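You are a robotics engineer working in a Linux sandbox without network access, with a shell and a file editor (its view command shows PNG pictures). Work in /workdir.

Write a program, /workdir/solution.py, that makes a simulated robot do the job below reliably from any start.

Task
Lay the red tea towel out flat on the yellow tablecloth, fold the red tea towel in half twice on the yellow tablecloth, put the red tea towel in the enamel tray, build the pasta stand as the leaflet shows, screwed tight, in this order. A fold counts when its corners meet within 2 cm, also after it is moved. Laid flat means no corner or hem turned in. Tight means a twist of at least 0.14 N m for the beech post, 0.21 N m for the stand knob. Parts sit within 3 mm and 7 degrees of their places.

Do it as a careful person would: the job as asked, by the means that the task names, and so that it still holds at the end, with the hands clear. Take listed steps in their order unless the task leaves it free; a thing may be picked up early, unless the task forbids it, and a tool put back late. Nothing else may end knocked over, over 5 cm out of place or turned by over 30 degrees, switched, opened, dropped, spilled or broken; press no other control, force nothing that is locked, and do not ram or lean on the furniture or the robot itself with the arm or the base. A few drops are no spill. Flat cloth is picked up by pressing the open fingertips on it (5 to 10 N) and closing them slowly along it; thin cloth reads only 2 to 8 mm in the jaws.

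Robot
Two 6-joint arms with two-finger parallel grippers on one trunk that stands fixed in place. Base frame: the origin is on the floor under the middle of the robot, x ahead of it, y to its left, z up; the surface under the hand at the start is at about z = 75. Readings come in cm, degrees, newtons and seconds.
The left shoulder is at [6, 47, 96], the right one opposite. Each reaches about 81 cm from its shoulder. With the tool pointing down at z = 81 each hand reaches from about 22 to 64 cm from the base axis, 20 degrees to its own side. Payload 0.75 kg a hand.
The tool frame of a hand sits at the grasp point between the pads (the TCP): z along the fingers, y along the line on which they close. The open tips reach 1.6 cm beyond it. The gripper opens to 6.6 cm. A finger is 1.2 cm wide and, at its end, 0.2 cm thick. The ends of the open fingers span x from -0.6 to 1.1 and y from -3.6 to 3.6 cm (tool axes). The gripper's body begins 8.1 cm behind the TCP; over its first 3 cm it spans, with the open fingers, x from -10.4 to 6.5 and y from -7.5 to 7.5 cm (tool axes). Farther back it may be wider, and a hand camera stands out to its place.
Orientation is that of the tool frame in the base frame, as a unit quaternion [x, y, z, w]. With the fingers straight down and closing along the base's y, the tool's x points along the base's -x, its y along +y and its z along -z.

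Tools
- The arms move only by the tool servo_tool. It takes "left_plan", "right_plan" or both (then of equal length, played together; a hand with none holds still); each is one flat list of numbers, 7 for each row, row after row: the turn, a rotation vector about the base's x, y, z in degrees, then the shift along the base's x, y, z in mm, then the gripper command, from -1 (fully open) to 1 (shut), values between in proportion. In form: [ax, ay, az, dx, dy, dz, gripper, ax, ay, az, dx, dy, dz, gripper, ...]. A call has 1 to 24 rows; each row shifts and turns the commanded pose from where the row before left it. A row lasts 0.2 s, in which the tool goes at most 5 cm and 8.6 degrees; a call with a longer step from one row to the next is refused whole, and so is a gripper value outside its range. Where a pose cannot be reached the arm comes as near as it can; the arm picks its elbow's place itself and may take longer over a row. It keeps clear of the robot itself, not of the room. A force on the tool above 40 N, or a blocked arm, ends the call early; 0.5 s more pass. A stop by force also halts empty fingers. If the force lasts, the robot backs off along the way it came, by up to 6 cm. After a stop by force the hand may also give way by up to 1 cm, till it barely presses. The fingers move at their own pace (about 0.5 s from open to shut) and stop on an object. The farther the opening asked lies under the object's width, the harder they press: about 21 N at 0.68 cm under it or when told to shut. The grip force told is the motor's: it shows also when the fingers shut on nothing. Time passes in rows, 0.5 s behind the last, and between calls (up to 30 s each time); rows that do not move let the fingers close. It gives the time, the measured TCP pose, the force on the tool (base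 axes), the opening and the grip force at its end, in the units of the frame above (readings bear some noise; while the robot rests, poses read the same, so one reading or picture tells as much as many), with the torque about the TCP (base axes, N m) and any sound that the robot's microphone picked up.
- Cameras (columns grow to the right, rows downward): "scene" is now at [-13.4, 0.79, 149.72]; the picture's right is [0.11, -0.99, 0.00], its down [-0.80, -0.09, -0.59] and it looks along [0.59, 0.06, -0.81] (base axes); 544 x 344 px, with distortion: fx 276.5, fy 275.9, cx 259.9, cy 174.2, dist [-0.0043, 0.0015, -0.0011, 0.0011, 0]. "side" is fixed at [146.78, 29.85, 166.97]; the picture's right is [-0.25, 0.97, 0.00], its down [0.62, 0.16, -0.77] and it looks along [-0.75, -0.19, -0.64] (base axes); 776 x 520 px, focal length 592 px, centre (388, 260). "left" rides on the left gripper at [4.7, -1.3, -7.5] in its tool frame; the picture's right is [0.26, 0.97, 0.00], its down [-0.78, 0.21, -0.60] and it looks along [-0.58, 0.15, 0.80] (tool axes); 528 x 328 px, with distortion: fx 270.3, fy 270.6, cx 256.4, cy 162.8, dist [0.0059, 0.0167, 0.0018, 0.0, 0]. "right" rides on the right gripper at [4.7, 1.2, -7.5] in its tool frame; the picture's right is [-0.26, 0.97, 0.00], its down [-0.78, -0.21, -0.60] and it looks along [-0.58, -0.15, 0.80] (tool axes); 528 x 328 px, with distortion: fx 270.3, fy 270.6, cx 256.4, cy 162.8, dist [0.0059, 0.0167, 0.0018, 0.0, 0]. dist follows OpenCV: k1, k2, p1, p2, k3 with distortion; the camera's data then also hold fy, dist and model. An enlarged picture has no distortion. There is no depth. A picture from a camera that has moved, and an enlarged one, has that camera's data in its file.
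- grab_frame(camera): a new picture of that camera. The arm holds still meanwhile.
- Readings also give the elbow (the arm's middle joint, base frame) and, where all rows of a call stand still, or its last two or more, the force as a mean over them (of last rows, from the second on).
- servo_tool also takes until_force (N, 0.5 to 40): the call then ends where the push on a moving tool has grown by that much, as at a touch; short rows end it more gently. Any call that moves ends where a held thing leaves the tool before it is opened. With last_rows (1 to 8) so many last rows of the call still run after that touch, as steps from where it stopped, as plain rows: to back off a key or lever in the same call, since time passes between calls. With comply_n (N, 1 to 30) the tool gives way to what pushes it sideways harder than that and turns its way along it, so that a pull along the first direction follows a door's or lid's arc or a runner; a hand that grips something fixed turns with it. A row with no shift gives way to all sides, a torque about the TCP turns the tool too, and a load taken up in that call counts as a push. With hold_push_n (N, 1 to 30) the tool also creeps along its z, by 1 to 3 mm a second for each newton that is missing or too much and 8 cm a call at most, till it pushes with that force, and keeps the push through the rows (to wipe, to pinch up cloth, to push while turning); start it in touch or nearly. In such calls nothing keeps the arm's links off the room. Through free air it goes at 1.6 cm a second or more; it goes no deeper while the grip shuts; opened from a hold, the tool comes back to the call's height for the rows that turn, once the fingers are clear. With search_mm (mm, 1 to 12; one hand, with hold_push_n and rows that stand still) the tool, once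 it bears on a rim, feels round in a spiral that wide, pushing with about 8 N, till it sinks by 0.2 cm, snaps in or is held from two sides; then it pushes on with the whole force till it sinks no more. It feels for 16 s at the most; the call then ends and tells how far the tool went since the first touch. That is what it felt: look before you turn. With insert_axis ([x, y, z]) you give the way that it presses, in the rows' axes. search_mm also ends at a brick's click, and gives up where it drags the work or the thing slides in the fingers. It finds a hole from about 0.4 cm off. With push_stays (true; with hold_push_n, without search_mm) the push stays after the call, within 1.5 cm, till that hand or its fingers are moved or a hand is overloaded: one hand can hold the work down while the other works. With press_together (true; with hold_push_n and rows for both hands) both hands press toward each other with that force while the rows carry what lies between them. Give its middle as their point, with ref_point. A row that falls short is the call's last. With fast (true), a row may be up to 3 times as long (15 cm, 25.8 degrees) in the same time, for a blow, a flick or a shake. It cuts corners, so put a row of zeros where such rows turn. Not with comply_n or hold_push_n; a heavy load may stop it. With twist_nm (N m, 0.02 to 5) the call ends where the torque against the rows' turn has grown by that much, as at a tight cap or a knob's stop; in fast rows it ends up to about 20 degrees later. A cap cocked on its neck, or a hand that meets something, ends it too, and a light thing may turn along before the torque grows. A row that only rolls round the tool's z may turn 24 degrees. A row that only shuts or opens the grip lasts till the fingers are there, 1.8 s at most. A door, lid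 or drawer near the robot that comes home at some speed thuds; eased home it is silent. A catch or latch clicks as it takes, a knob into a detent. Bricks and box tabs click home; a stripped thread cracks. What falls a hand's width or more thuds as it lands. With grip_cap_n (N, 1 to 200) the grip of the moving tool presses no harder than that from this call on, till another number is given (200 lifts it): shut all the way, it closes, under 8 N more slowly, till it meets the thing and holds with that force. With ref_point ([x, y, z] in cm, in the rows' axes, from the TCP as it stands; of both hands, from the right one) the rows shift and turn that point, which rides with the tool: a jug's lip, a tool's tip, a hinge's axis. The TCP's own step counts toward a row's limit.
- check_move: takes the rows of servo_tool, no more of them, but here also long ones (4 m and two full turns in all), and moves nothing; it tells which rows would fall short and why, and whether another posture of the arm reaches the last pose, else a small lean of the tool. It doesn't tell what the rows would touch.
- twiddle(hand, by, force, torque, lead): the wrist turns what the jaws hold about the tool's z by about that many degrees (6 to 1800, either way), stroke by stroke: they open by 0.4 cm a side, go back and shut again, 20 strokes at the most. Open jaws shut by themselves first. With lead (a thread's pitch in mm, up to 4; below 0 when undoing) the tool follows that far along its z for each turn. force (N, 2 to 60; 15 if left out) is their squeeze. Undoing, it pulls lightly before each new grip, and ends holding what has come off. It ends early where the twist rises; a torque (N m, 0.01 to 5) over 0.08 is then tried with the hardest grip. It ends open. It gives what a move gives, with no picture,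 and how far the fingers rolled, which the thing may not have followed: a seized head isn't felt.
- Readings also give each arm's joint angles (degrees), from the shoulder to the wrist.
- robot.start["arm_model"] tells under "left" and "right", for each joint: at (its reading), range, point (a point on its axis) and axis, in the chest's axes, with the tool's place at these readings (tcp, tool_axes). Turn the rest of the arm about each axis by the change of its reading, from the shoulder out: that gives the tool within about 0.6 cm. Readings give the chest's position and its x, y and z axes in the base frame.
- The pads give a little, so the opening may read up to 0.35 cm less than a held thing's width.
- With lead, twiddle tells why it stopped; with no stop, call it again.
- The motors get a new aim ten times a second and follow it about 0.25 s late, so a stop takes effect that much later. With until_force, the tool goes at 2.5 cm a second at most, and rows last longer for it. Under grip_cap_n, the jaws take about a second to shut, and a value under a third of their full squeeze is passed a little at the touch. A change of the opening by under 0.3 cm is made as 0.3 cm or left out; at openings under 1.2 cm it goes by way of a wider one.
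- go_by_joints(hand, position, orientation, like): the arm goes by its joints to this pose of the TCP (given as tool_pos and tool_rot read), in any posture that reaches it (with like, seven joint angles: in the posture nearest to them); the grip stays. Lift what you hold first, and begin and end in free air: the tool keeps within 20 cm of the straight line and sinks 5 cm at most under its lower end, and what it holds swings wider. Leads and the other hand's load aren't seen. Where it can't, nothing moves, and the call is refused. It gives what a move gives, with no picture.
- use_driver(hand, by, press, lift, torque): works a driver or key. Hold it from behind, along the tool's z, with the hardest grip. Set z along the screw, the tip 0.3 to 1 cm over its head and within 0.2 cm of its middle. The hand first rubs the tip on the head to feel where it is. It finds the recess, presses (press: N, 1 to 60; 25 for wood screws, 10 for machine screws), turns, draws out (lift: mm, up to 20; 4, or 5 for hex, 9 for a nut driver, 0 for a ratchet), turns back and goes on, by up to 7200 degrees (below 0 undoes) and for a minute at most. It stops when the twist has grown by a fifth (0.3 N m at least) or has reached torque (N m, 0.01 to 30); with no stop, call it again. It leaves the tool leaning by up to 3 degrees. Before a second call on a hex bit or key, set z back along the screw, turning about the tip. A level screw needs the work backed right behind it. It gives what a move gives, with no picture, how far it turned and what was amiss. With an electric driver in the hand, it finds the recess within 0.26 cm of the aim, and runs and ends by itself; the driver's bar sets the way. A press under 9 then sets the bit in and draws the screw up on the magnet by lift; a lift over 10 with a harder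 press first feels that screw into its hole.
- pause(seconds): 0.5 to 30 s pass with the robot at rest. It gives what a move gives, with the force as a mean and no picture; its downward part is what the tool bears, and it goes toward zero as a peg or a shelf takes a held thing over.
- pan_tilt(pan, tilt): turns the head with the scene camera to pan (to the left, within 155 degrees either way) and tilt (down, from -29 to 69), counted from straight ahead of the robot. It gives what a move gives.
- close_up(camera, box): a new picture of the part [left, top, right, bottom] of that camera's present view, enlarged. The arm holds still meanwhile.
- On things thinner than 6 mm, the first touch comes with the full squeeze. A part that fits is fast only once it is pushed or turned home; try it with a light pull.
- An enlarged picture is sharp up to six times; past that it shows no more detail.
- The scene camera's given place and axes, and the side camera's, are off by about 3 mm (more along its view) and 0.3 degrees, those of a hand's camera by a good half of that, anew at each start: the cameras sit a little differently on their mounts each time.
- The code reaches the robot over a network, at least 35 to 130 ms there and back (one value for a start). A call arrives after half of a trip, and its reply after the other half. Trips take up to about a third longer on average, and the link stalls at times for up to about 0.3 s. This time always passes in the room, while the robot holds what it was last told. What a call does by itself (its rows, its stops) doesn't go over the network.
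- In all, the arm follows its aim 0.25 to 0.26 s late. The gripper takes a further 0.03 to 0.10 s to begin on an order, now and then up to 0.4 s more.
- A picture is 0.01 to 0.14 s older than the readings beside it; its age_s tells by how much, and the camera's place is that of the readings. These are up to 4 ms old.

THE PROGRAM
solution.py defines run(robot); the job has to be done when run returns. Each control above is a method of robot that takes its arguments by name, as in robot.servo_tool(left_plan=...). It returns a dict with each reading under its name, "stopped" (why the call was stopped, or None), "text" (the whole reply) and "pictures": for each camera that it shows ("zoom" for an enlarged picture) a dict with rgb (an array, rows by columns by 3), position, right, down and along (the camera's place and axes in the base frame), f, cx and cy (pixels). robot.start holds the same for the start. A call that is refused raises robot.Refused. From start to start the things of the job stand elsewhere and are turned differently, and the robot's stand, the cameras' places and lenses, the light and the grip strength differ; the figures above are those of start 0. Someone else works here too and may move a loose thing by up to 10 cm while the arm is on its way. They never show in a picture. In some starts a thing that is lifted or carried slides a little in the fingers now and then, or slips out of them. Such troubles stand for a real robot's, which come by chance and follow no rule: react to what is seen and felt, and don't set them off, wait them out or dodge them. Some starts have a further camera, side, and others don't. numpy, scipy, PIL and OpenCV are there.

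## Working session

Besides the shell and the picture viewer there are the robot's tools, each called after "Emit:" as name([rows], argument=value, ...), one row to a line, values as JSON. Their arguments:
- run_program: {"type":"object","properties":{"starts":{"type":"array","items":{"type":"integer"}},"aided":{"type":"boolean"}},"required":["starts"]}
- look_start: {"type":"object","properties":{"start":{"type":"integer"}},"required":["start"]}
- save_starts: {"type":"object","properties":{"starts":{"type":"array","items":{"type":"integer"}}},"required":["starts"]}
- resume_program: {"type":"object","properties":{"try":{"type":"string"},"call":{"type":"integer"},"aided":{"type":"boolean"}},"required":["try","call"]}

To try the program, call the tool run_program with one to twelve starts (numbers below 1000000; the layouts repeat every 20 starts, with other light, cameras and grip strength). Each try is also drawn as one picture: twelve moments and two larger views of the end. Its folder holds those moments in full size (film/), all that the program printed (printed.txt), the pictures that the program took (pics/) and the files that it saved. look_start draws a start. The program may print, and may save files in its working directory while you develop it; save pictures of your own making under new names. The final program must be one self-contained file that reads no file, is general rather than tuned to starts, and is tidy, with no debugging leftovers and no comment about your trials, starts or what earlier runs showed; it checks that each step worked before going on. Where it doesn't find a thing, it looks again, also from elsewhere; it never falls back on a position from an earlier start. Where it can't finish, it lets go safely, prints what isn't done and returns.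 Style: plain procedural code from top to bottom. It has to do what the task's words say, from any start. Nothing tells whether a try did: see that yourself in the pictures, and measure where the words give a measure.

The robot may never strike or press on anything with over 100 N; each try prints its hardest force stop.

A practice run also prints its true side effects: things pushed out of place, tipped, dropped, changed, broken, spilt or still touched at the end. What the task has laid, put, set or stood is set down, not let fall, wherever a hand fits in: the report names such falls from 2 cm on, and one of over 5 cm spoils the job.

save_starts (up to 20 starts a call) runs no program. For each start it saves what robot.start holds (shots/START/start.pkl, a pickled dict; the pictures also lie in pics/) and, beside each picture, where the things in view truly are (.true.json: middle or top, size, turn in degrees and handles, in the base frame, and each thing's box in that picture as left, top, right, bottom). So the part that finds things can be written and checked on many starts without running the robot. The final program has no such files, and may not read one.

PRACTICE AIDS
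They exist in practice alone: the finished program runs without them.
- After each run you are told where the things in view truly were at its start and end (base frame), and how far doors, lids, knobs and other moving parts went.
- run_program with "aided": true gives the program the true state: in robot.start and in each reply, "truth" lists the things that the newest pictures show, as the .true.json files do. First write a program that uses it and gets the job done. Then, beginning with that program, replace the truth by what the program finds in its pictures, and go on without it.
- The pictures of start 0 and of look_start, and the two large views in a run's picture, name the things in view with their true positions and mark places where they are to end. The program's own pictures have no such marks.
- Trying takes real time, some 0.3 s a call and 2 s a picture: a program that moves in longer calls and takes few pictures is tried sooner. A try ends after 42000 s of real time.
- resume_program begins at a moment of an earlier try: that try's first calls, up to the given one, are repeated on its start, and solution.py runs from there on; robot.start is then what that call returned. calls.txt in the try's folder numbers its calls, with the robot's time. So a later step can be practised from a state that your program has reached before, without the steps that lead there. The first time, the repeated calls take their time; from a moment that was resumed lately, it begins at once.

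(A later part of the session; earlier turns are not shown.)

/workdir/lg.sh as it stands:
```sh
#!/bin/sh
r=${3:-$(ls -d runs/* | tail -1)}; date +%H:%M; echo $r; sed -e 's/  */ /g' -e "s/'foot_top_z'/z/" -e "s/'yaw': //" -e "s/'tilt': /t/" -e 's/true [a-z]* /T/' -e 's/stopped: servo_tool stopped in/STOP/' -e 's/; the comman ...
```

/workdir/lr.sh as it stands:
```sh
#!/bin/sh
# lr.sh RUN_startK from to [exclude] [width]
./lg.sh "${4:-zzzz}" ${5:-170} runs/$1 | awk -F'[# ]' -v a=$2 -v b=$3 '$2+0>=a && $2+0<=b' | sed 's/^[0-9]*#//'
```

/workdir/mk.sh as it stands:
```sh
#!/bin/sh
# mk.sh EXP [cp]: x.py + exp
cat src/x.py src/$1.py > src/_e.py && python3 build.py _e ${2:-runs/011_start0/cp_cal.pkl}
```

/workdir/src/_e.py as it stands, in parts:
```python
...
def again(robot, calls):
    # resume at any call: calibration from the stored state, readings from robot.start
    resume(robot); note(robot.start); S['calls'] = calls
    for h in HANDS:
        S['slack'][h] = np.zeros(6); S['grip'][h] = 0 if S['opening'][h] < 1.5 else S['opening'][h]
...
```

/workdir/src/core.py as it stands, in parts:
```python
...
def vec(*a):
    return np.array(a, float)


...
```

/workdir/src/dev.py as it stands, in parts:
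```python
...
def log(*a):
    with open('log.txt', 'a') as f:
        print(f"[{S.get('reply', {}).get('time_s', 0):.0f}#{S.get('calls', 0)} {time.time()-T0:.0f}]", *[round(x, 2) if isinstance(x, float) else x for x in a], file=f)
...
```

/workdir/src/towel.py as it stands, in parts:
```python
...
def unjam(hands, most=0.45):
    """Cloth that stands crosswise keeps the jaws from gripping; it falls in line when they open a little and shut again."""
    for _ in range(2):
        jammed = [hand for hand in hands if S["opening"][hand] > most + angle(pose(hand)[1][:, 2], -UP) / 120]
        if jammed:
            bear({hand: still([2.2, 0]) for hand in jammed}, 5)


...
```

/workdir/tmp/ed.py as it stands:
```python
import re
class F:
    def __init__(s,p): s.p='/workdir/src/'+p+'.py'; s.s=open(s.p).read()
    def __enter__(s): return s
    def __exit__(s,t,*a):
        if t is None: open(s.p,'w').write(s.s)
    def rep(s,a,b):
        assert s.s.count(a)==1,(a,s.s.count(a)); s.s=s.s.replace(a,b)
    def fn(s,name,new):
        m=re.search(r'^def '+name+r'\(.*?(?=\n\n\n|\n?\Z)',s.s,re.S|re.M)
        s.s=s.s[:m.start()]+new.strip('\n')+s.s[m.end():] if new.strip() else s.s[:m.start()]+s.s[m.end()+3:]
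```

```bash
cd /workdir && for d in runs/157_*; do echo $d; awk '/checkpoint fold1/{exit} /SWING/' $d/log.txt | sed 's/^[^S]*SWING//' ; grep 'OVERLAP 1' $d/log.txt | sed 's/^[^O]*OVERLAP 1//' | cut -c1-42 | tr '\n' ';'; echo; done
```

```text
runs/157_start260
 [12.82 13.06] edge [0.44 0.39] excess [0.81 1.04] along [5.72 5.41]
 [13.88 14.19] edge [-0.01  0.03] excess [0.79 0.95] along [5.19 4.52]
 [14.41 15.08] edge [-0.03  0.08] excess [-0.61  0.61] along [4.52 3.87]
 short -0.0 over  0.3 in [1.1 0.2] side [0; short -0.1 over  0.2 in [1.  0.1] side [0; short  0.1 over -0.2 in [-0.3  0.6] side ; short  0.2 over -0.2 in [-0.3  0.6] side ;
runs/157_start261
 [12.82 13.06] edge [0.31 0.65] excess [0.26 0.74] along [5.73 5.23]
 [12.82 14.37] edge [-0.04  0.  ] excess [0.27 0.71] along [6.29 4.46]
 [12.82 15.14] edge [-0.02  0.05] excess [-0.05  0.3 ] along [6.22 3.77]
 short -0.1 over -0.1 in [0.6 0.4] side [0; short -0.0 over -0.0 in [0.7 0.5] side [0; short  0.1 over -0.2 in [-0.2  0.8] side ; short  0.1 over -0.2 in [-0.3  0.8] side ;
runs/157_start262
 [12.82 13.06] edge [-0.28  0.62] excess [0.47 0.94] along [6.44 5.4 ]
 [12.82 14.2 ] edge [-0.16  0.04] excess [0.39 0.91] along [6.41 4.68]
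 [12.82 14.92] edge [-0.02  0.04] excess [0.12 0.31] along [6.11 3.92]
 short  0.2 over -0.3 in [0.  0.3] side [0; short  0.2 over -0.3 in [0.  0.3] side [0; short  0.2 over -0.2 in [-0.6  0.4] side ; short  0.2 over -0.2 in [-0.7  0.4] side ;
runs/157_start264
 [12.82 13.06] edge [0.21 0.75] excess [0.68 0.56] along [6.02 5.08]
 [13.58 14.5 ] edge [ 0.48 -0.13] excess [0.54 0.58] along [4.83 4.47]
 [13.58 15.1 ] edge [-0.07  0.05] excess [0.07 0.31] along [5.72 3.65]
 short -0.1 over -0.1 in [0.4 0.2] side [-; short -0.1 over -0.1 in [0.3 0.2] side [-; short  0.0 over -0.2 in [-0.3  0.3] side ; short  0.1 over -0.2 in [-0.3  0.3] side ;
runs/157_start265
 [12.82 13.06] edge [0.48 0.21] excess [0.35 0.99] along [5.6  5.76]
 [12.82 13.84] edge [-0.06  0.01] excess [0.35 1.11] along [6.34 5.04]
 [12.82 14.56] edge [-0.21  0.05] excess [-0.13  0.65] along [6.34 4.39]
 [12.82 15.14] edge [ 0.03 -0.06] excess [-0.43  0.29] along [6.2  3.96]
 short -0.1 over  0.3 in [0.9 0.1] side [-; short -0.1 over  0.2 in [0.9 0.1] side [0; short -0.1 over -0.3 in [-0.   0.3] side ; short -0.0 over -0.2 in [-0.   0.4] side ;
runs/157_start272
 [12.82 13.06] edge [0.3  0.39] excess [0.59 1.05] along [5.87 5.31]
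 [13.73 14.29] edge [-0.01  0.1 ] excess [0.44 0.94] along [5.4  4.61]
 [13.73 14.99] edge [ 0.01 -0.05] excess [0.04 0.36] along [5.25 3.99]
 short -0.0 over  0.3 in [ 0.2 -0.3] side ; short -0.0 over  0.2 in [ 0.2 -0.4] side ; short  0.1 over  0.1 in [-0.2  0.1] side ; short  0.1 over -0.0 in [-0.3 -0. ] side ;
runs/157_start273
 [12.82 13.06] edge [0.85 0.52] excess [0.6  0.64] along [5.05 5.24]
 [14.55 14.36] edge [ 0.21 -0.05] excess [0.31 0.94] along [4.33 4.77]
 [14.55 14.83] edge [-0.11  0.05] excess [-0.56  0.48] along [4.72 4.  ]
 short -0.1 over  0.2 in [ 0.6 -0.1] side ; short -0.1 over  0.2 in [ 0.6 -0.1] side ; short -0.0 over  0.0 in [0.1 0.5] side [ ; short  0.2 over  0.2 in [0.1 0.5] side [ ;
runs/157_start274
 [12.82 13.06] edge [0.35 1.04] excess [0.12 0.83] along [5.9  4.63]
 [12.82 14.97] edge [-0.11  0.05] excess [0.31 0.78] along [6.25 3.92]
 [12.82 15.68] edge [-0.07  0.17] excess [0.07 0.51] along [6.32 3.07]
 short  0.0 over -0.8 in [0.6 0.9] side [0; short  0.1 over -0.6 in [0.6 0.9] side [1; short  0.5 over -0.6 in [0.6 1.8] side [-; short  0.4 over -0.2 in [0.6 1.7] side [-;
runs/157_start275
 [12.82 13.06] edge [0.31 0.49] excess [0.43 0.66] along [5.65 5.39]
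 [12.82 14.21] edge [-0.12  0.06] excess [0.37 0.74] along [6.55 4.53]
 [12.82 15.07] edge [-0.04  0.05] excess [0.22 0.4 ] along [6.19 3.97]
 short  0.1 over -0.7 in [-0.4  0.1] side ; short  0.1 over -0.6 in [-0.4  0.1] side ; short  0.1 over -0.1 in [-0.1  0.4] side ; short  0.1 over -0.1 in [-0.1  0.2] side ;
runs/157_start276
 [12.82 13.06] edge [0.4  0.37] excess [0.04 0.91] along [5.79 5.59]
 [12.82 14.01] edge [-0.03  0.04] excess [0.06 0.84] along [6.19 4.85]
 [12.82 14.75] edge [0. 0.] excess [0. 0.] along [6.14 4.1 ]
 short -0.1 over  0.1 in [ 0.4 -0.3] side ; short -0.1 over  0.0 in [ 0.4 -0.3] side ; short  0.1 over -0.1 in [-0.5  0.1] side ; short  0.1 over -0.3 in [-0.6  0.1] side ;
runs/157_start277
 [12.82 13.06] edge [0.12 0.69] excess [0.41 0.72] along [6.02 5.36]
 [12.82 14.24] edge [-0.08  0.15] excess [0.53 0.61] along [6.28 4.23]
 [12.82 15.36] edge [-0.1   0.16] excess [ 0.12 -0.09] along [6.29 3.46]
 short  0.1 over  0.2 in [0.4 0.1] side [0; short  0.0 over  0.2 in [0.3 0.1] side [0; short  0.1 over -0.0 in [-0.3  0.3] side ; short  0.2 over  0.1 in [-0.3  0.2] side ;
runs/157_start279
 [12.82 13.06] edge [-0.51  0.5 ] excess [0.75 1.09] along [6.62 5.35]
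 [12.98 14.25] edge [-0.08 -0.02] excess [0.51 1.14] along [6.27 4.79]
 [13.33 14.81] edge [-0.43  0.11] excess [0.19 0.81] along [6.   3.89]
 [13.33 15.71] edge [ 0.15 -0.06] excess [-0.32  0.26] along [5.54 3.38]
 short  0.1 over  0.2 in [0.7 0.3] side [0; short -0.0 over  0.2 in [0.6 0.2] side [0; short  0.0 over -0.2 in [-0.4  0.1] side ; short  0.0 over -0.2 in [-0.4  0.1] side ;
```

```bash
cd /workdir && for s in 261 262 274 260; do grep 'OVERLAP 1' runs/157_start$s/log.txt | tail -1; done; cat tmp/zc.py; cat tmp/L.py; sed -n '/def stripes_at/,/^def [a-z_]*(.*$/p' src/cloth.py; grep -n '^def ' src/cloth.py
```

```text
[397#228 738] OVERLAP 1 short  0.1 over -0.2 in [-0.3  0.8] side [-0.3 -0.5] z [0.1 0.8] W1.3
[419#226 803] OVERLAP 1 short  0.2 over -0.2 in [-0.7  0.4] side [-0.8 -0.4] z [0.1 0.7] W1.3
[376#212 737] OVERLAP 1 short  0.4 over -0.2 in [0.6 1.7] side [-1.  -0.9] z [0.1 0.6] W1.2
[424#243 872] OVERLAP 1 short  0.2 over -0.2 in [-0.3  0.6] side [-0.5 -0.7] z [0.1 0.9] W1.2
# zc.py COLS x0,y0,x1,y1 SCALE run:pic ... : crops of raw pictures
import sys,pickle,glob,numpy as np,cv2,os
cols=int(sys.argv[1]);x0,y0,x1,y1=map(int,sys.argv[2].split(','));k=float(sys.argv[3]);ims=[]
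for a in sys.argv[4:]:
    r,n=a.split(':')
    for f in sorted(glob.glob(f'/workdir/runs/{r}*/pic_*{n}.pkl')):
        p=pickle.load(open(f,'rb'));p=p['rgb'] if isinstance(p,dict) else p
        p=(255*(p[y0:y1,x0:x1,::-1]/255.)**.6).astype(np.uint8)
        im=cv2.resize(p,None,fx=k,fy=k,interpolation=cv2.INTER_CUBIC);cv2.putText(im,r[-3:]+' '+os.path.basename(f)[4:-4],(4,14),0,.5,(255,0,0));ims.append(im)
while len(ims)%cols: ims.append(ims[0]*0)
cv2.imwrite('/workdir/tmp/m.png',np.vstack([np.hstack(ims[i:i+cols]) for i in range(0,len(ims),cols)]))
import sys,pickle,glob,numpy as np,cv2
sys.path.append('/workdir/tmp'); import u
ns=u.lib('core','vision','parts','cloth','towel','stand'); ns['log']=lambda *a:None
np.set_printoptions(precision=2,suppress=True,linewidth=200)
globals().update({k:v for k,v in ns.items() if not k.startswith('__')})
def state(run,cp):
    S.clear(); S.update(pickle.load(open(f'/workdir/runs/{run}/cp_{cp}.pkl','rb')))
def picture(run,name):
    return pickle.load(open(sorted(glob.glob(f'/workdir/runs/{run}/pic_{name}*.pkl'))[0],'rb'))
def stripes_at(m, edge, inward, deep):
    """How the towel's stripes lie that deep inside a point of its edge: a complex number that turns once as they shift inward by one."""
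    off, red = places(np.argwhere(m["towel"]), edge[2]) - edge, m["tints"][0][m["towel"]]
    weights = np.exp(-np.sum((off - deep * inward) ** 2, 1) / 2.9)
    return np.average((red - np.average(red, weights=weights)) * np.exp(2j * np.pi * (off @ inward) / STRIPE), weights=weights)


def stripes_along(towel, k):
10:def disc(radius):
15:def cells(points):
20:def places(cells, z=TABLE):
25:def largest(mask):
31:def filled(outline, like):
35:def tints(rgb, shown):
42:def table_map(pic, z=TABLE + 0.2):
60:def four_corners(outline):
69:def open_corner(m, where):
77:def corner_at(outline, guess, a, b):
95:def sharp_corners(outline, corners):
101:def sides_of(corners):
105:def edge_at(outline, point, inward):
112:def stripes_at(m, edge, inward, deep):
119:def stripes_along(towel, k):
126:def step_in(m, tint, axis, box):
134:def free_area(m):
140:def tray_in(pic):
160:def rectangle(middle, yaw, size):
165:def border(middle, yaw, size, gap=0.0):
```

```bash
cd /workdir && cat src/e61.py; ./lr.sh 157_start260 270 284 | cut -c1-220; cat runs/159_start260/log.txt | cut -c1-200 | head -30; grep -n "def still" -A4 src/core.py; grep -n "def pushed" -A12 src/core.py
```

```text
LIMIT = 900
def jam(tag):
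    look('left'); t = tc(); log('JAM', tag, 'o', S['opening']['left'], 'tips', tips('left').round(1), 'c2', (t[2] - tips('left')).round(1), 'c3', (t[3] - tips('left')).round(1), '01', (t[1] - t[0]).round(1))
def rising(hand, up=1.1):
    # shut while rising, then take hold again
    bear({hand: still([2.4])}, 3)
    rows = sum((row((ORIGIN, LEVEL), (z * UP, LEVEL), o) for z, o in ((0.5, 2.4), (up / 3, 2.1), (up / 3, 1.7), (up / 3, 1.3), (0, 0))), [])
    call('servo_tool', **{hand + '_plan': rows}); jam('risen')
    bear({hand: still([1.6] * 5 + [0])}, 5); jam('again')
def _run(robot):
    again(robot, 0)
    for h in HANDS: pushed(h, -UP)
    jam('start')
    for k in range(3):
        if S['opening']['left'] > 0.95: rising('left')
    follow(lines({hand: [(pose(hand)[0] + 0.5 * UP, pose(hand)[1])] for hand in HANDS}, 0.13))
    S["twist"] = dict.fromkeys(HANDS, 0); length = 28
    pair = level_pair(0, INSET + 1.2, apart(*both_tips()))
    both([raised(both_tips(), 0.5, 1.5), raised(both_tips(), 2, 5), raised(pair, 0.85 * length - 1.8, 0.2 * length + 5.4)], 1.2, True)
    jam('drawn')
270 edge off left 0.06 95
273 bear left [40.9 26.7 75.1] t1.33 o5.81 F[-4.9 2.3 10.3] right [39.9 12.5 75.6] t0.86 o5.78 F[-6.6 -8.7 7.6]
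274 bear left [40.9 26.8 75.1] t1.38 o5.79 F[-3.8 1.8 10.5] right [39.9 12.6 75.5] t1.40 o5.78 F[-6.9 -8.8 9.]
274 pressed left [40.9 26.8 75.1] t1.38 o5.79 F[-3.8 1.8 10.5] right [39.9 12.6 75.5] t1.40 o5.78 F[-6.9 -8.8 9.]
276 bear left [38.9 27. 75.2] t0.69 o1.12 F[7.2 -1.1 8.6] right [38.1 12.9 75.6] t1.43 o0.8 F[10.3 9.4 8.5]
276 shut left [38.9 27. 75.2] t0.69 o1.12 F[7.2 -1.1 8.6] right [38.1 12.9 75.6] t1.43 o0.8 F[10.3 9.4 8.5]
278 bear left [38.5 27. 75.2] t1.16 o1.14 F[4.7 -2.4 9.9] right [38.1 12.9 75.6] t1.46 o0.8 F[9.6 8.7 9.]
279 bear left [38.4 27. 75.2] t1.31 o1.1 F[2.4 -1.1 9.6] right [38.1 12.9 75.6] t1.47 o0.8 F[9. 8.5 8.9]
280 bear left [38.5 27. 75.9] t1.09 o1.03 F[1.9 -0.8 -4.1] right [37.5 12.8 75.6] t1.40 o0.8 F[7.8 9. -0.2]
281 pinched left [38.5 27. 75.9] t1.09 o1.03 F[1.9 -0.8 -4.1] right [37.5 12.8 75.6] t1.40 o0.8 F[7.8 9. -0.2]
281 pinched 22.2 30.4 67.8 | 20.9 30.2 67.9 | 39.5 28.4 78.3 | 40.0 30.4 75.1 | open 0.36 top 78.3 
281 lean 37.29
282 exact? left [44.3 27.7 85.7] t0.18 o1.03 F[-0.9 -0.3 -3.2] right [43.9 14.4 84.6] t-20.87 o0.67 F[5.9 9.1 -2.]
283 exact? left [44.3 27.7 85.8] t0.17 o1.03 F[-0.6 -0.4 -3.7] right [44.2 14. 85.7] t-21.38 o0.67 F[8.7 12.9 -1.2]
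284 checkpoint drawn2
[473#1 12] JAM start o 1.12 tips [38.9 27.  75.2] c2 [1.2 2.1 2.1] c3 [1.2 3.8 0.2] 01 [-1.5 -0.1  0.2]
[474#2 15]     bear left [38.7 27.  75.2] t0.88 o2.38 F[ 7.  -3.   8.2] right [38.  12.9 75.6] t1.51 o0.8 F[9.7 8.3 8.9]
[477#4 24] JAM risen o 1.1 tips [37.8 27.3 75.5] c2 [1.1 1.2 2.7] c3 [ 1.7  3.3 -0.4] 01 [-1.2 -0.2  0.1]
[480#5 35]     bear left [38.3 26.9 75.3] t1.10 o1.08 F[ 2.  -1.1  2. ] right [38.  12.9 75.6] t1.48 o0.8 F[9.  8.3 8.8]
[480#6 35] JAM again o 1.08 tips [38.3 26.9 75.3] c2 [1.  0.7 3.3] c3 [ 1.1  3.4 -0.2] 01 [-1.2 -0.1  0.3]
[481#7 39]     bear left [38.3 27.  75.2] t1.13 o2.36 F[ 0.6 -0.4  5.7] right [38.  12.9 75.6] t1.49 o0.8 F[8.2 7.7 8.5]
[488#9 63] JAM risen o 0.34 tips [37.5 27.4 75.3] c2 [0.4 0.7 3.8] c3 [ 1.2  3.4 -0.1] 01 [-1.3  0.9  1.6]
[490#10 73]     bear left [38.1 27.  75.2] t1.54 o0.29 F[ 0.2 -0.3  3.1] right [38.  12.9 75.6] t1.46 o0.8 F[9.  8.  8.9]
[490#11 74] JAM again o 0.29 tips [38.1 27.  75.2] c2 [0.4 0.1 3.7] c3 [1.3 3.2 0.1] 01 [-1.2  1.1  1.9]
[496#13 100]       exact? left [44.6 28.  85.8] t-0.21 o0.29 F[-0.8  0.2 -4. ] right [43.7 14.1 84.2] t-20.58 o0.67 F[ 0.1 -0.1 -2.7]
[498#14 106]       exact? left [44.3 28.2 86. ] t0.13 o0.29 F[ 6.  -3.1 -1.9] right [44.3 14.2 86.1] t-21.77 o0.67 F[ 7.3 11.  -1.4]
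[498#15 106] JAM drawn o 0.29 tips [44.3 28.2 86. ] c2 [0.3 0.2 3.7] c3 [ 1.   3.3 -0.1] 01 [2.  0.7 0.2]
223:def still(openings):
224-    """Rows in which only the fingers move."""
225-    return sum((row((ORIGIN, LEVEL), (ORIGIN, LEVEL), opening) for opening in openings), [])
226-
227-
398:def pushed(hand, way):
399-    """Notes that the joints are loaded by a push of the tool along way."""
400-    torque = actual(hand, S["q"][hand])[2][:3].T @ unit(way)
401-    S["slack"][hand] = PLAY * np.clip(torque / 0.1, -1, 1)
402-
403-
404-def bias(hand, push):
405-    """Takes the lead out of the joints and sets their aims so that the tool pushes with that force where it is."""
406-    q = S["q"][hand]
407-    aim = q + actual(hand, q)[2][:3].T @ push / STIFFNESS
408-    rows = row(forward(hand, q + S["slack"][hand]), forward(hand, aim), S["grip"][hand])
409-    if not call("servo_tool", **{hand + "_plan": rows})["stopped"]:
410-        S["slack"][hand] = aim - S["q"][hand]
```

```bash
cd /workdir && cat > tmp/g6.py <<'EOF'
import sys,glob,re,os,numpy as np
f=lambda s:np.array([float(x) for x in s.replace('|',' ').split()])
for run in sys.argv[1:]:
  for d in sorted(glob.glob(f'runs/{run}_*')):
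    t=open(d+'/log.txt').read().split('PASS')[0]
    if 'checkpoint drawn2' not in t or 'checkpoint even1' not in t: continue
    t=t.split('checkpoint even1')[1]; a,b=t.split('checkpoint drawn2')[:2]
    seen=f(re.findall(r'\] seen (.*?) open',a)[-1]).reshape(4,3)
    L=lambda n,s,h='left':(lambda m:(f(m[0]),float(m[1]),float(m[2]),f(m[3])))(re.findall(n+r'.*? '+h+r' \[([^]]*)\] t(\S+) o(\S+) F\[([^]]*)\]',s)[-1])
    pr,sh,prr,shr=L('pressed',a),L('shut',a),L('pressed',a,'right'),L('shut',a,'right')
    pin=f(re.findall(r'\] pinched (\d.*?) open',a)[-1]).reshape(4,3); D=f(re.findall(r'\] drawn (\d.*?) open',b)[0]).reshape(4,3)
    mv=lambda p,s:(s[0][0]-s[2]/2)-(p[0][0]-p[2]/2)
    print(d.split('start')[1],'L t%.1f>%.1f F%4.1f>%4.1f z%.1f pin%5.2f o%.2f'%(pr[1],sh[1],pr[3][2],sh[3][2],sh[0][2]-pr[0][2],mv(pr,sh),sh[2]),'R t%.1f>%.1f pin%5.2f o%.2f'%(prr[1],shr[1],mv(prr,shr),shr[2]),'dz0 %4.1f dz1 %4.1f'%(pin[0,2]-seen[0,2],pin[1,2]-seen[1,2]),'01 %4.1f'%(D[1,0]-D[0,0]),'*'*int(D[1,0]-D[0,0]>.55))
EOF
python3 tmp/g6.py 153 156 157
```

```text
180 L t1.6>0.7 F 9.3> 9.2 z0.1 pin 0.27 o1.05 R t1.0>0.3 pin 0.70 o0.90 dz0  0.0 dz1  0.3 01 -0.3 
181 L t1.6>0.4 F13.9> 7.8 z0.1 pin 0.12 o1.13 R t1.3>0.7 pin 0.70 o0.55 dz0 -1.7 dz1 -0.3 01  0.0 
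182 L t1.4>1.0 F10.9> 9.6 z0.0 pin 0.22 o0.67 R t1.6>1.3 pin 0.72 o0.66 dz0  0.1 dz1  0.2 01  0.2 
183 L t1.4>0.6 F11.0> 8.7 z0.1 pin 0.44 o0.66 R t1.3>0.6 pin 0.62 o1.11 dz0  0.2 dz1  0.2 01  0.2 
185 L t1.2>0.8 F 9.5> 8.0 z0.1 pin 0.29 o0.76 R t1.1>0.3 pin 0.61 o1.07 dz0 -0.2 dz1 -0.3 01  0.3 
186 L t1.5>0.8 F 8.2>10.5 z0.1 pin 0.31 o0.91 R t1.0>0.1 pin 0.96 o0.36 dz0  0.1 dz1  0.2 01  0.4 
188 L t1.2>0.9 F 9.8> 8.8 z0.1 pin 0.36 o0.66 R t1.3>0.6 pin 0.77 o0.77 dz0 -1.8 dz1 -0.2 01  0.2 
189 L t1.5>0.8 F 8.6>10.1 z0.1 pin 0.13 o1.04 R t1.1>0.7 pin 0.77 o0.70 dz0 -0.6 dz1 -0.5 01  0.0 
192 L t1.4>0.8 F 9.3> 9.6 z0.1 pin 0.60 o0.48 R t1.3>0.6 pin 0.83 o0.45 dz0 -0.1 dz1  0.3 01  0.0 
193 L t1.3>0.6 F10.7> 9.4 z0.0 pin 0.38 o0.72 R t1.1>0.7 pin 0.74 o0.80 dz0 -0.1 dz1 -0.2 01  0.1 
197 L t1.4>0.7 F 8.2> 8.7 z0.1 pin 0.33 o0.85 R t1.2>0.5 pin 0.70 o1.12 dz0  0.0 dz1  0.2 01  0.1 
240 L t1.3>0.8 F11.0> 9.6 z0.0 pin 0.12 o1.13 R t1.4>0.6 pin 0.69 o0.90 dz0 -0.2 dz1 -0.3 01  0.2 
242 L t1.4>0.8 F 7.2> 8.9 z0.0 pin 0.52 o0.44 R t1.3>1.1 pin 0.73 o0.78 dz0  0.2 dz1  0.2 01  0.0 
243 L t1.4>-0.2 F 8.4> 9.2 z0.1 pin 0.49 o0.72 R t1.6>1.1 pin 0.55 o0.95 dz0  1.2 dz1  2.6 01  1.7 *
244 L t1.2>0.9 F 9.8> 9.9 z0.1 pin 0.15 o0.83 R t1.2>0.8 pin 0.77 o0.60 dz0  1.3 dz1  1.8 01  0.3 
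245 L t1.6>0.9 F 7.5> 9.6 z0.0 pin 0.65 o0.26 R t1.3>0.2 pin 1.11 o0.26 dz0 -0.1 dz1  1.6 01  0.4 
246 L t1.5>0.7 F10.0> 9.1 z0.0 pin 0.27 o0.78 R t1.0>0.8 pin 0.54 o1.05 dz0 -0.2 dz1 -0.3 01  0.0 
247 L t1.1>0.4 F11.6> 8.4 z0.0 pin 0.35 o0.84 R t1.3>1.0 pin 0.42 o1.10 dz0  0.0 dz1  0.2 01  0.0 
248 L t1.1>0.6 F11.7> 8.0 z0.0 pin 0.05 o1.12 R t1.3>1.0 pin 0.48 o1.10 dz0 -1.5 dz1 -0.7 01  1.0 *
249 L t1.4>0.4 F10.9>10.0 z0.1 pin 0.51 o0.70 R t1.2>0.4 pin 0.98 o0.75 dz0 -0.1 dz1 -0.6 01  0.2 
251 L t1.6>0.9 F 5.5> 9.1 z0.0 pin 0.42 o0.66 R t1.1>0.6 pin 0.69 o1.10 dz0 -1.3 dz1 -0.5 01  0.2 
258 L t1.5>0.3 F10.0> 8.5 z0.0 pin 0.51 o0.68 R t1.1>1.3 pin 0.84 o0.97 dz0 -0.2 dz1 -0.2 01  0.3 
260 L t1.4>0.7 F10.5> 8.6 z0.1 pin 0.34 o1.12 R t1.4>1.4 pin 0.69 o0.80 dz0 -0.7 dz1 -0.7 01  0.6 *
261 L t1.7>0.8 F 5.8> 8.8 z0.1 pin 0.46 o0.71 R t1.3>0.9 pin 0.51 o1.18 dz0 -1.7 dz1 -0.8 01  0.2 
262 L t1.4>0.5 F 9.4> 8.1 z0.1 pin-0.05 o1.10 R t1.0>1.0 pin 0.68 o0.70 dz0 -0.9 dz1 -0.8 01  0.1 
264 L t1.1>0.3 F10.9> 8.7 z0.0 pin 0.39 o0.65 R t1.2>1.4 pin 0.82 o0.16 dz0 -1.2 dz1 -1.3 01  0.0 
265 L t1.2>0.4 F 9.5> 9.2 z0.1 pin 0.32 o0.42 R t1.2>0.7 pin 0.59 o0.45 dz0  0.2 dz1  1.1 01  1.5 *
272 L t1.2>0.3 F 8.0> 9.1 z0.1 pin 0.17 o1.10 R t1.5>0.6 pin 0.81 o0.79 dz0 -0.9 dz1 -0.9 01  0.9 *
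273 L t1.5>1.2 F10.1> 8.8 z0.1 pin 0.41 o0.78 R t1.3>0.5 pin 0.58 o0.84 dz0  1.5 dz1  1.6 01  2.9 *
274 L t1.1>1.2 F 7.0> 9.1 z0.0 pin 0.13 o0.69 R t1.2>1.1 pin 0.82 o0.51 dz0 -1.0 dz1 -1.1 01  0.4 
275 L t1.4>1.0 F 8.2> 8.6 z0.0 pin 0.09 o1.03 R t1.4>0.7 pin 0.66 o1.12 dz0 -1.4 dz1 -0.8 01  2.1 *
276 L t1.5>0.3 F 8.0> 9.9 z0.0 pin 0.58 o0.64 R t1.2>0.5 pin 0.78 o0.44 dz0 -1.3 dz1 -0.4 01  0.0 
277 L t1.1>0.8 F 9.8> 9.6 z0.1 pin 0.56 o0.29 R t1.2>0.6 pin 0.96 o0.65 dz0 -0.5 dz1 -0.5 01  0.0 
279 L t1.3>0.8 F10.9> 8.7 z0.1 pin 0.16 o1.19 R t1.0>0.4 pin 0.69 o0.86 dz0 -1.4 dz1 -1.1 01  0.0 
```

```bash
cd /workdir && for r in 156_start243 157_start265 157_start273 156_start244 157_start261 157_start276; do echo $r; awk '/checkpoint even1/{p=1} /ERR drawn/&&p{exit} p' runs/$r/log.txt | grep -E '\] (seen|pinched|drawn) [0-9]|\] slide|\] out' | sed 's/^[^]]*] //; s/open.*//' | cut -c1-110; done
```

```text
156_start243
seen 30.7 28.9 75.1 | 30.7 29.6 75.5 | 55.0 43.9 75.8 | 54.3 44.4 75.1 | 
seen 30.7 28.9 75.1 | 30.7 29.6 75.5 | 55.0 43.9 75.8 | 54.3 44.4 75.1 | 
out 27.48 [33.83 12.4  75.  ] 0.28 87.23
slide -33.48 2.19 48.85 20.23 36.35 14.55
seen 27.2 32.5 75.1 | 27.4 32.6 75.6 | 55.0 29.1 75.8 | 55.0 30.2 75.1 | 
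out -11.15 [40.46 12.4  75.  ] 0.71 62.57
slide 0.0 0.68 36.99 21.77 25.52 22.78
seen 22.2 32.8 68.4 | 20.9 32.9 68.6 | 43.3 30.4 75.6 | 43.5 31.4 75.1 | 
out -8.53 [40.3 12.4 75. ] 0.68 56.99
pinched 22.2 33.5 69.6 | 20.5 34.0 71.2 | 40.0 29.8 77.2 | 41.6 30.6 76.8 | 
seen 26.8 33.8 75.1 | 28.5 34.4 75.7 | 43.1 30.6 85.4 | 44.8 31.6 85.1 | 
drawn 26.8 33.8 75.1 | 28.5 34.4 75.7 | 43.1 30.6 85.4 | 44.8 31.6 85.1 | 
157_start265
seen 30.9 29.9 75.1 | 30.7 30.8 75.5 | 55.3 44.1 75.8 | 54.7 44.2 75.6 | 
seen 30.9 29.9 75.1 | 30.7 30.8 75.5 | 55.3 44.1 75.8 | 54.7 44.2 75.6 | 
out 25.94 [34.55 12.4  75.  ] 0.31 87.15
slide -31.94 0.85 48.73 20.98 36.45 14.6
seen 27.0 31.4 75.1 | 27.3 32.2 75.7 | 55.0 29.6 75.8 | 54.6 30.1 75.6 | 
out -7.91 [40.57 12.4  75.  ] 0.69 63.81
slide 0.0 1.51 38.83 21.88 26.33 22.4
seen 22.2 31.1 67.7 | 20.6 31.6 67.9 | 42.5 30.2 75.7 | 42.1 30.6 75.7 | 
out -5.37 [40.35 12.4  75.  ] 0.66 57.14
pinched 22.2 30.9 67.9 | 20.4 31.4 69.0 | 38.2 29.9 77.5 | 37.6 28.9 77.7 | 
seen 27.3 33.9 75.1 | 28.8 34.5 75.4 | 43.1 30.2 85.9 | 42.6 29.2 86.1 | 
drawn 27.3 33.9 75.1 | 28.8 34.5 75.4 | 43.1 30.2 85.9 | 42.6 29.2 86.1 | 
157_start273
seen 31.1 30.4 75.1 | 31.0 31.1 75.3 | 55.4 44.9 75.8 | 54.8 45.0 75.1 | 
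seen 31.1 30.4 75.1 | 31.0 31.1 75.3 | 55.4 44.9 75.8 | 54.8 45.0 75.1 | 
out 27.77 [31.84 12.2  75.  ] 0.22 89.62
slide -33.77 1.88 49.4 22.39 36.68 15.33
seen 27.7 32.4 75.1 | 28.1 32.9 75.4 | 55.3 27.9 75.9 | 55.0 29.1 75.1 | 
out -14.84 [38.66 12.2  75.  ] 0.69 63.03
slide 8.84 0.59 33.96 22.92 25.36 21.52
seen 21.5 29.4 71.3 | 19.8 30.1 72.4 | 46.5 29.4 75.9 | 46.1 30.4 75.1 | 
out -3.42 [37.95 12.2  75.  ] 0.59 60.48
slide -2.58 2.29 32.55 20.23 25.24 21.58
seen 21.5 30.6 64.2 | 20.0 30.8 64.5 | 39.3 30.1 75.8 | 38.9 31.4 75.1 | 
out -4.03 [38.01 12.2  75.  ] 0.59 56.91
pinched 21.6 31.9 65.7 | 20.2 32.0 66.1 | 35.5 26.8 77.9 | 36.6 29.4 77.5 | 
seen 26.5 33.2 75.1 | 29.4 34.5 75.3 | 42.4 27.6 86.1 | 42.9 30.9 85.5 | 
drawn 26.5 33.2 75.1 | 29.4 34.5 75.3 | 42.4 27.6 86.1 | 42.9 30.9 85.5 | 
156_start244
seen 32.2 31.9 75.9 | 31.9 31.6 76.0 | 56.3 45.1 75.9 | 56.4 45.6 75.1 | 
seen 32.2 31.9 75.9 | 31.9 31.6 76.0 | 56.3 45.1 75.9 | 56.4 45.6 75.1 | 
out 25.08 [34.08 13.   75.  ] 0.33 88.19
slide -31.08 1.21 48.04 22.72 35.28 15.61
seen 27.4 31.9 76.1 | 27.0 31.4 76.0 | 54.5 29.4 75.9 | 54.9 30.1 75.1 | 
out -7.61 [39.86 13.   75.  ] 0.69 63.27
slide 0.0 1.0 37.49 21.98 25.49 22.91
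seen 21.3 31.9 68.4 | 20.6 31.6 68.0 | 42.7 29.9 75.8 | 43.1 30.4 75.1 | 
out -7.49 [39.85 13.   75.  ] 0.69 56.34
pinched 21.2 32.2 69.7 | 20.4 31.9 69.8 | 39.7 28.9 78.1 | 40.4 29.1 77.1 | 
seen 28.1 33.0 76.2 | 28.4 33.1 76.2 | 43.7 30.2 86.2 | 43.5 31.6 84.9 | 
drawn 28.1 33.0 76.2 | 28.4 33.1 76.2 | 43.7 30.2 86.2 | 43.5 31.6 84.9 | 
157_start261
seen 31.3 29.9 75.1 | 31.5 30.2 75.6 | 56.0 44.0 75.8 | 55.3 44.8 75.1 | 
seen 31.3 29.9 75.1 | 31.5 30.2 75.6 | 56.0 44.0 75.8 | 55.3 44.8 75.1 | 
out 25.61 [32.91 12.6  75.  ] 0.26 87.96
slide -31.61 0.68 48.57 20.77 36.1 14.89
seen 27.7 32.4 75.1 | 28.0 31.9 75.7 | 55.4 30.9 75.8 | 55.5 32.0 75.1 | 
out -3.67 [38.46 12.6  75.  ] 0.6 66.78
slide -2.33 4.59 40.72 22.26 25.48 22.36
seen 21.9 31.2 67.5 | 19.3 31.6 66.5 | 40.7 30.1 75.8 | 41.0 31.1 75.1 | 
out -5.78 [38.67 12.6  75.  ] 0.62 56.77
pinched 21.7 31.4 65.8 | 19.4 30.9 65.7 | 37.7 29.6 76.6 | 37.6 30.9 76.0 | 
seen 26.8 32.5 75.1 | 27.0 32.1 75.6 | 43.9 30.1 84.7 | 43.7 31.4 84.1 | 
drawn 26.8 32.5 75.1 | 27.0 32.1 75.6 | 43.9 30.1 84.7 | 43.7 31.4 84.1 | 
157_start276
seen 31.0 29.9 75.1 | 30.7 30.4 75.3 | 55.2 44.2 75.8 | 54.7 44.8 75.1 | 
seen 31.0 29.9 75.1 | 30.7 30.4 75.3 | 55.2 44.2 75.8 | 54.7 44.8 75.1 | 
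out 25.84 [34.32 12.2  75.  ] 0.3 87.23
slide -31.84 0.69 48.96 20.62 36.58 14.15
seen 27.0 30.9 75.1 | 27.0 31.6 75.3 | 54.9 29.9 75.8 | 54.8 30.6 75.1 | 
out -6.71 [40.21 12.2  75.  ] 0.67 64.54
slide 0.0 1.44 39.14 21.36 25.85 21.62
seen 22.2 30.1 67.4 | 19.6 30.9 66.6 | 41.2 30.4 75.6 | 41.3 31.1 75.1 | 
out -3.46 [39.9 12.2 75. ] 0.63 57.31
pinched 21.7 29.8 66.1 | 21.1 29.9 66.2 | 38.4 29.6 76.2 | 38.1 30.6 75.7 | 
seen 26.2 32.1 75.1 | 26.2 32.2 75.3 | 44.1 29.8 84.5 | 43.7 30.9 84.0 | 
drawn 26.2 32.1 75.1 | 26.2 32.2 75.3 | 44.1 29.8 84.5 | 43.7 30.9 84.0 | 
```

```bash
cd /workdir && python3 - <<'EOF'
import sys; sys.path.append('tmp')
from ed import F
with F('towel') as f:
    f.rep("SPARE = {1: vec(0.55, 1.15)", "SPARE = {1: vec(0.75, 1.75)")
    f.rep("least = max(over - 0.5, -0.6)", "least = max(2 * over - 2.4 if fold == 1 else over - 0.5, -0.6)")
    f.rep("def unjam(hands, most=0.45):", "def unjam(hands, most=0.45, tries=2):")
    f.rep("""shut again.\"\"\"
    for _ in range(2):""", """shut again.\"\"\"
    for _ in range(tries):""")
    f.rep('unjam(["left"], 0.95)', 'unjam(["left"], 0.95, 5)')
EOF
./mk.sh t6 && python3 tmp/d4.py 0 0 2>&1 | tail -5
```

```text
call 52
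[61.24 28.62 78.7 ]
vacated 0.0
[49.8  67.82 75.7 ]
[64.24 31.62 78.7 ]
[61.24 28.62 78.7 ]
```

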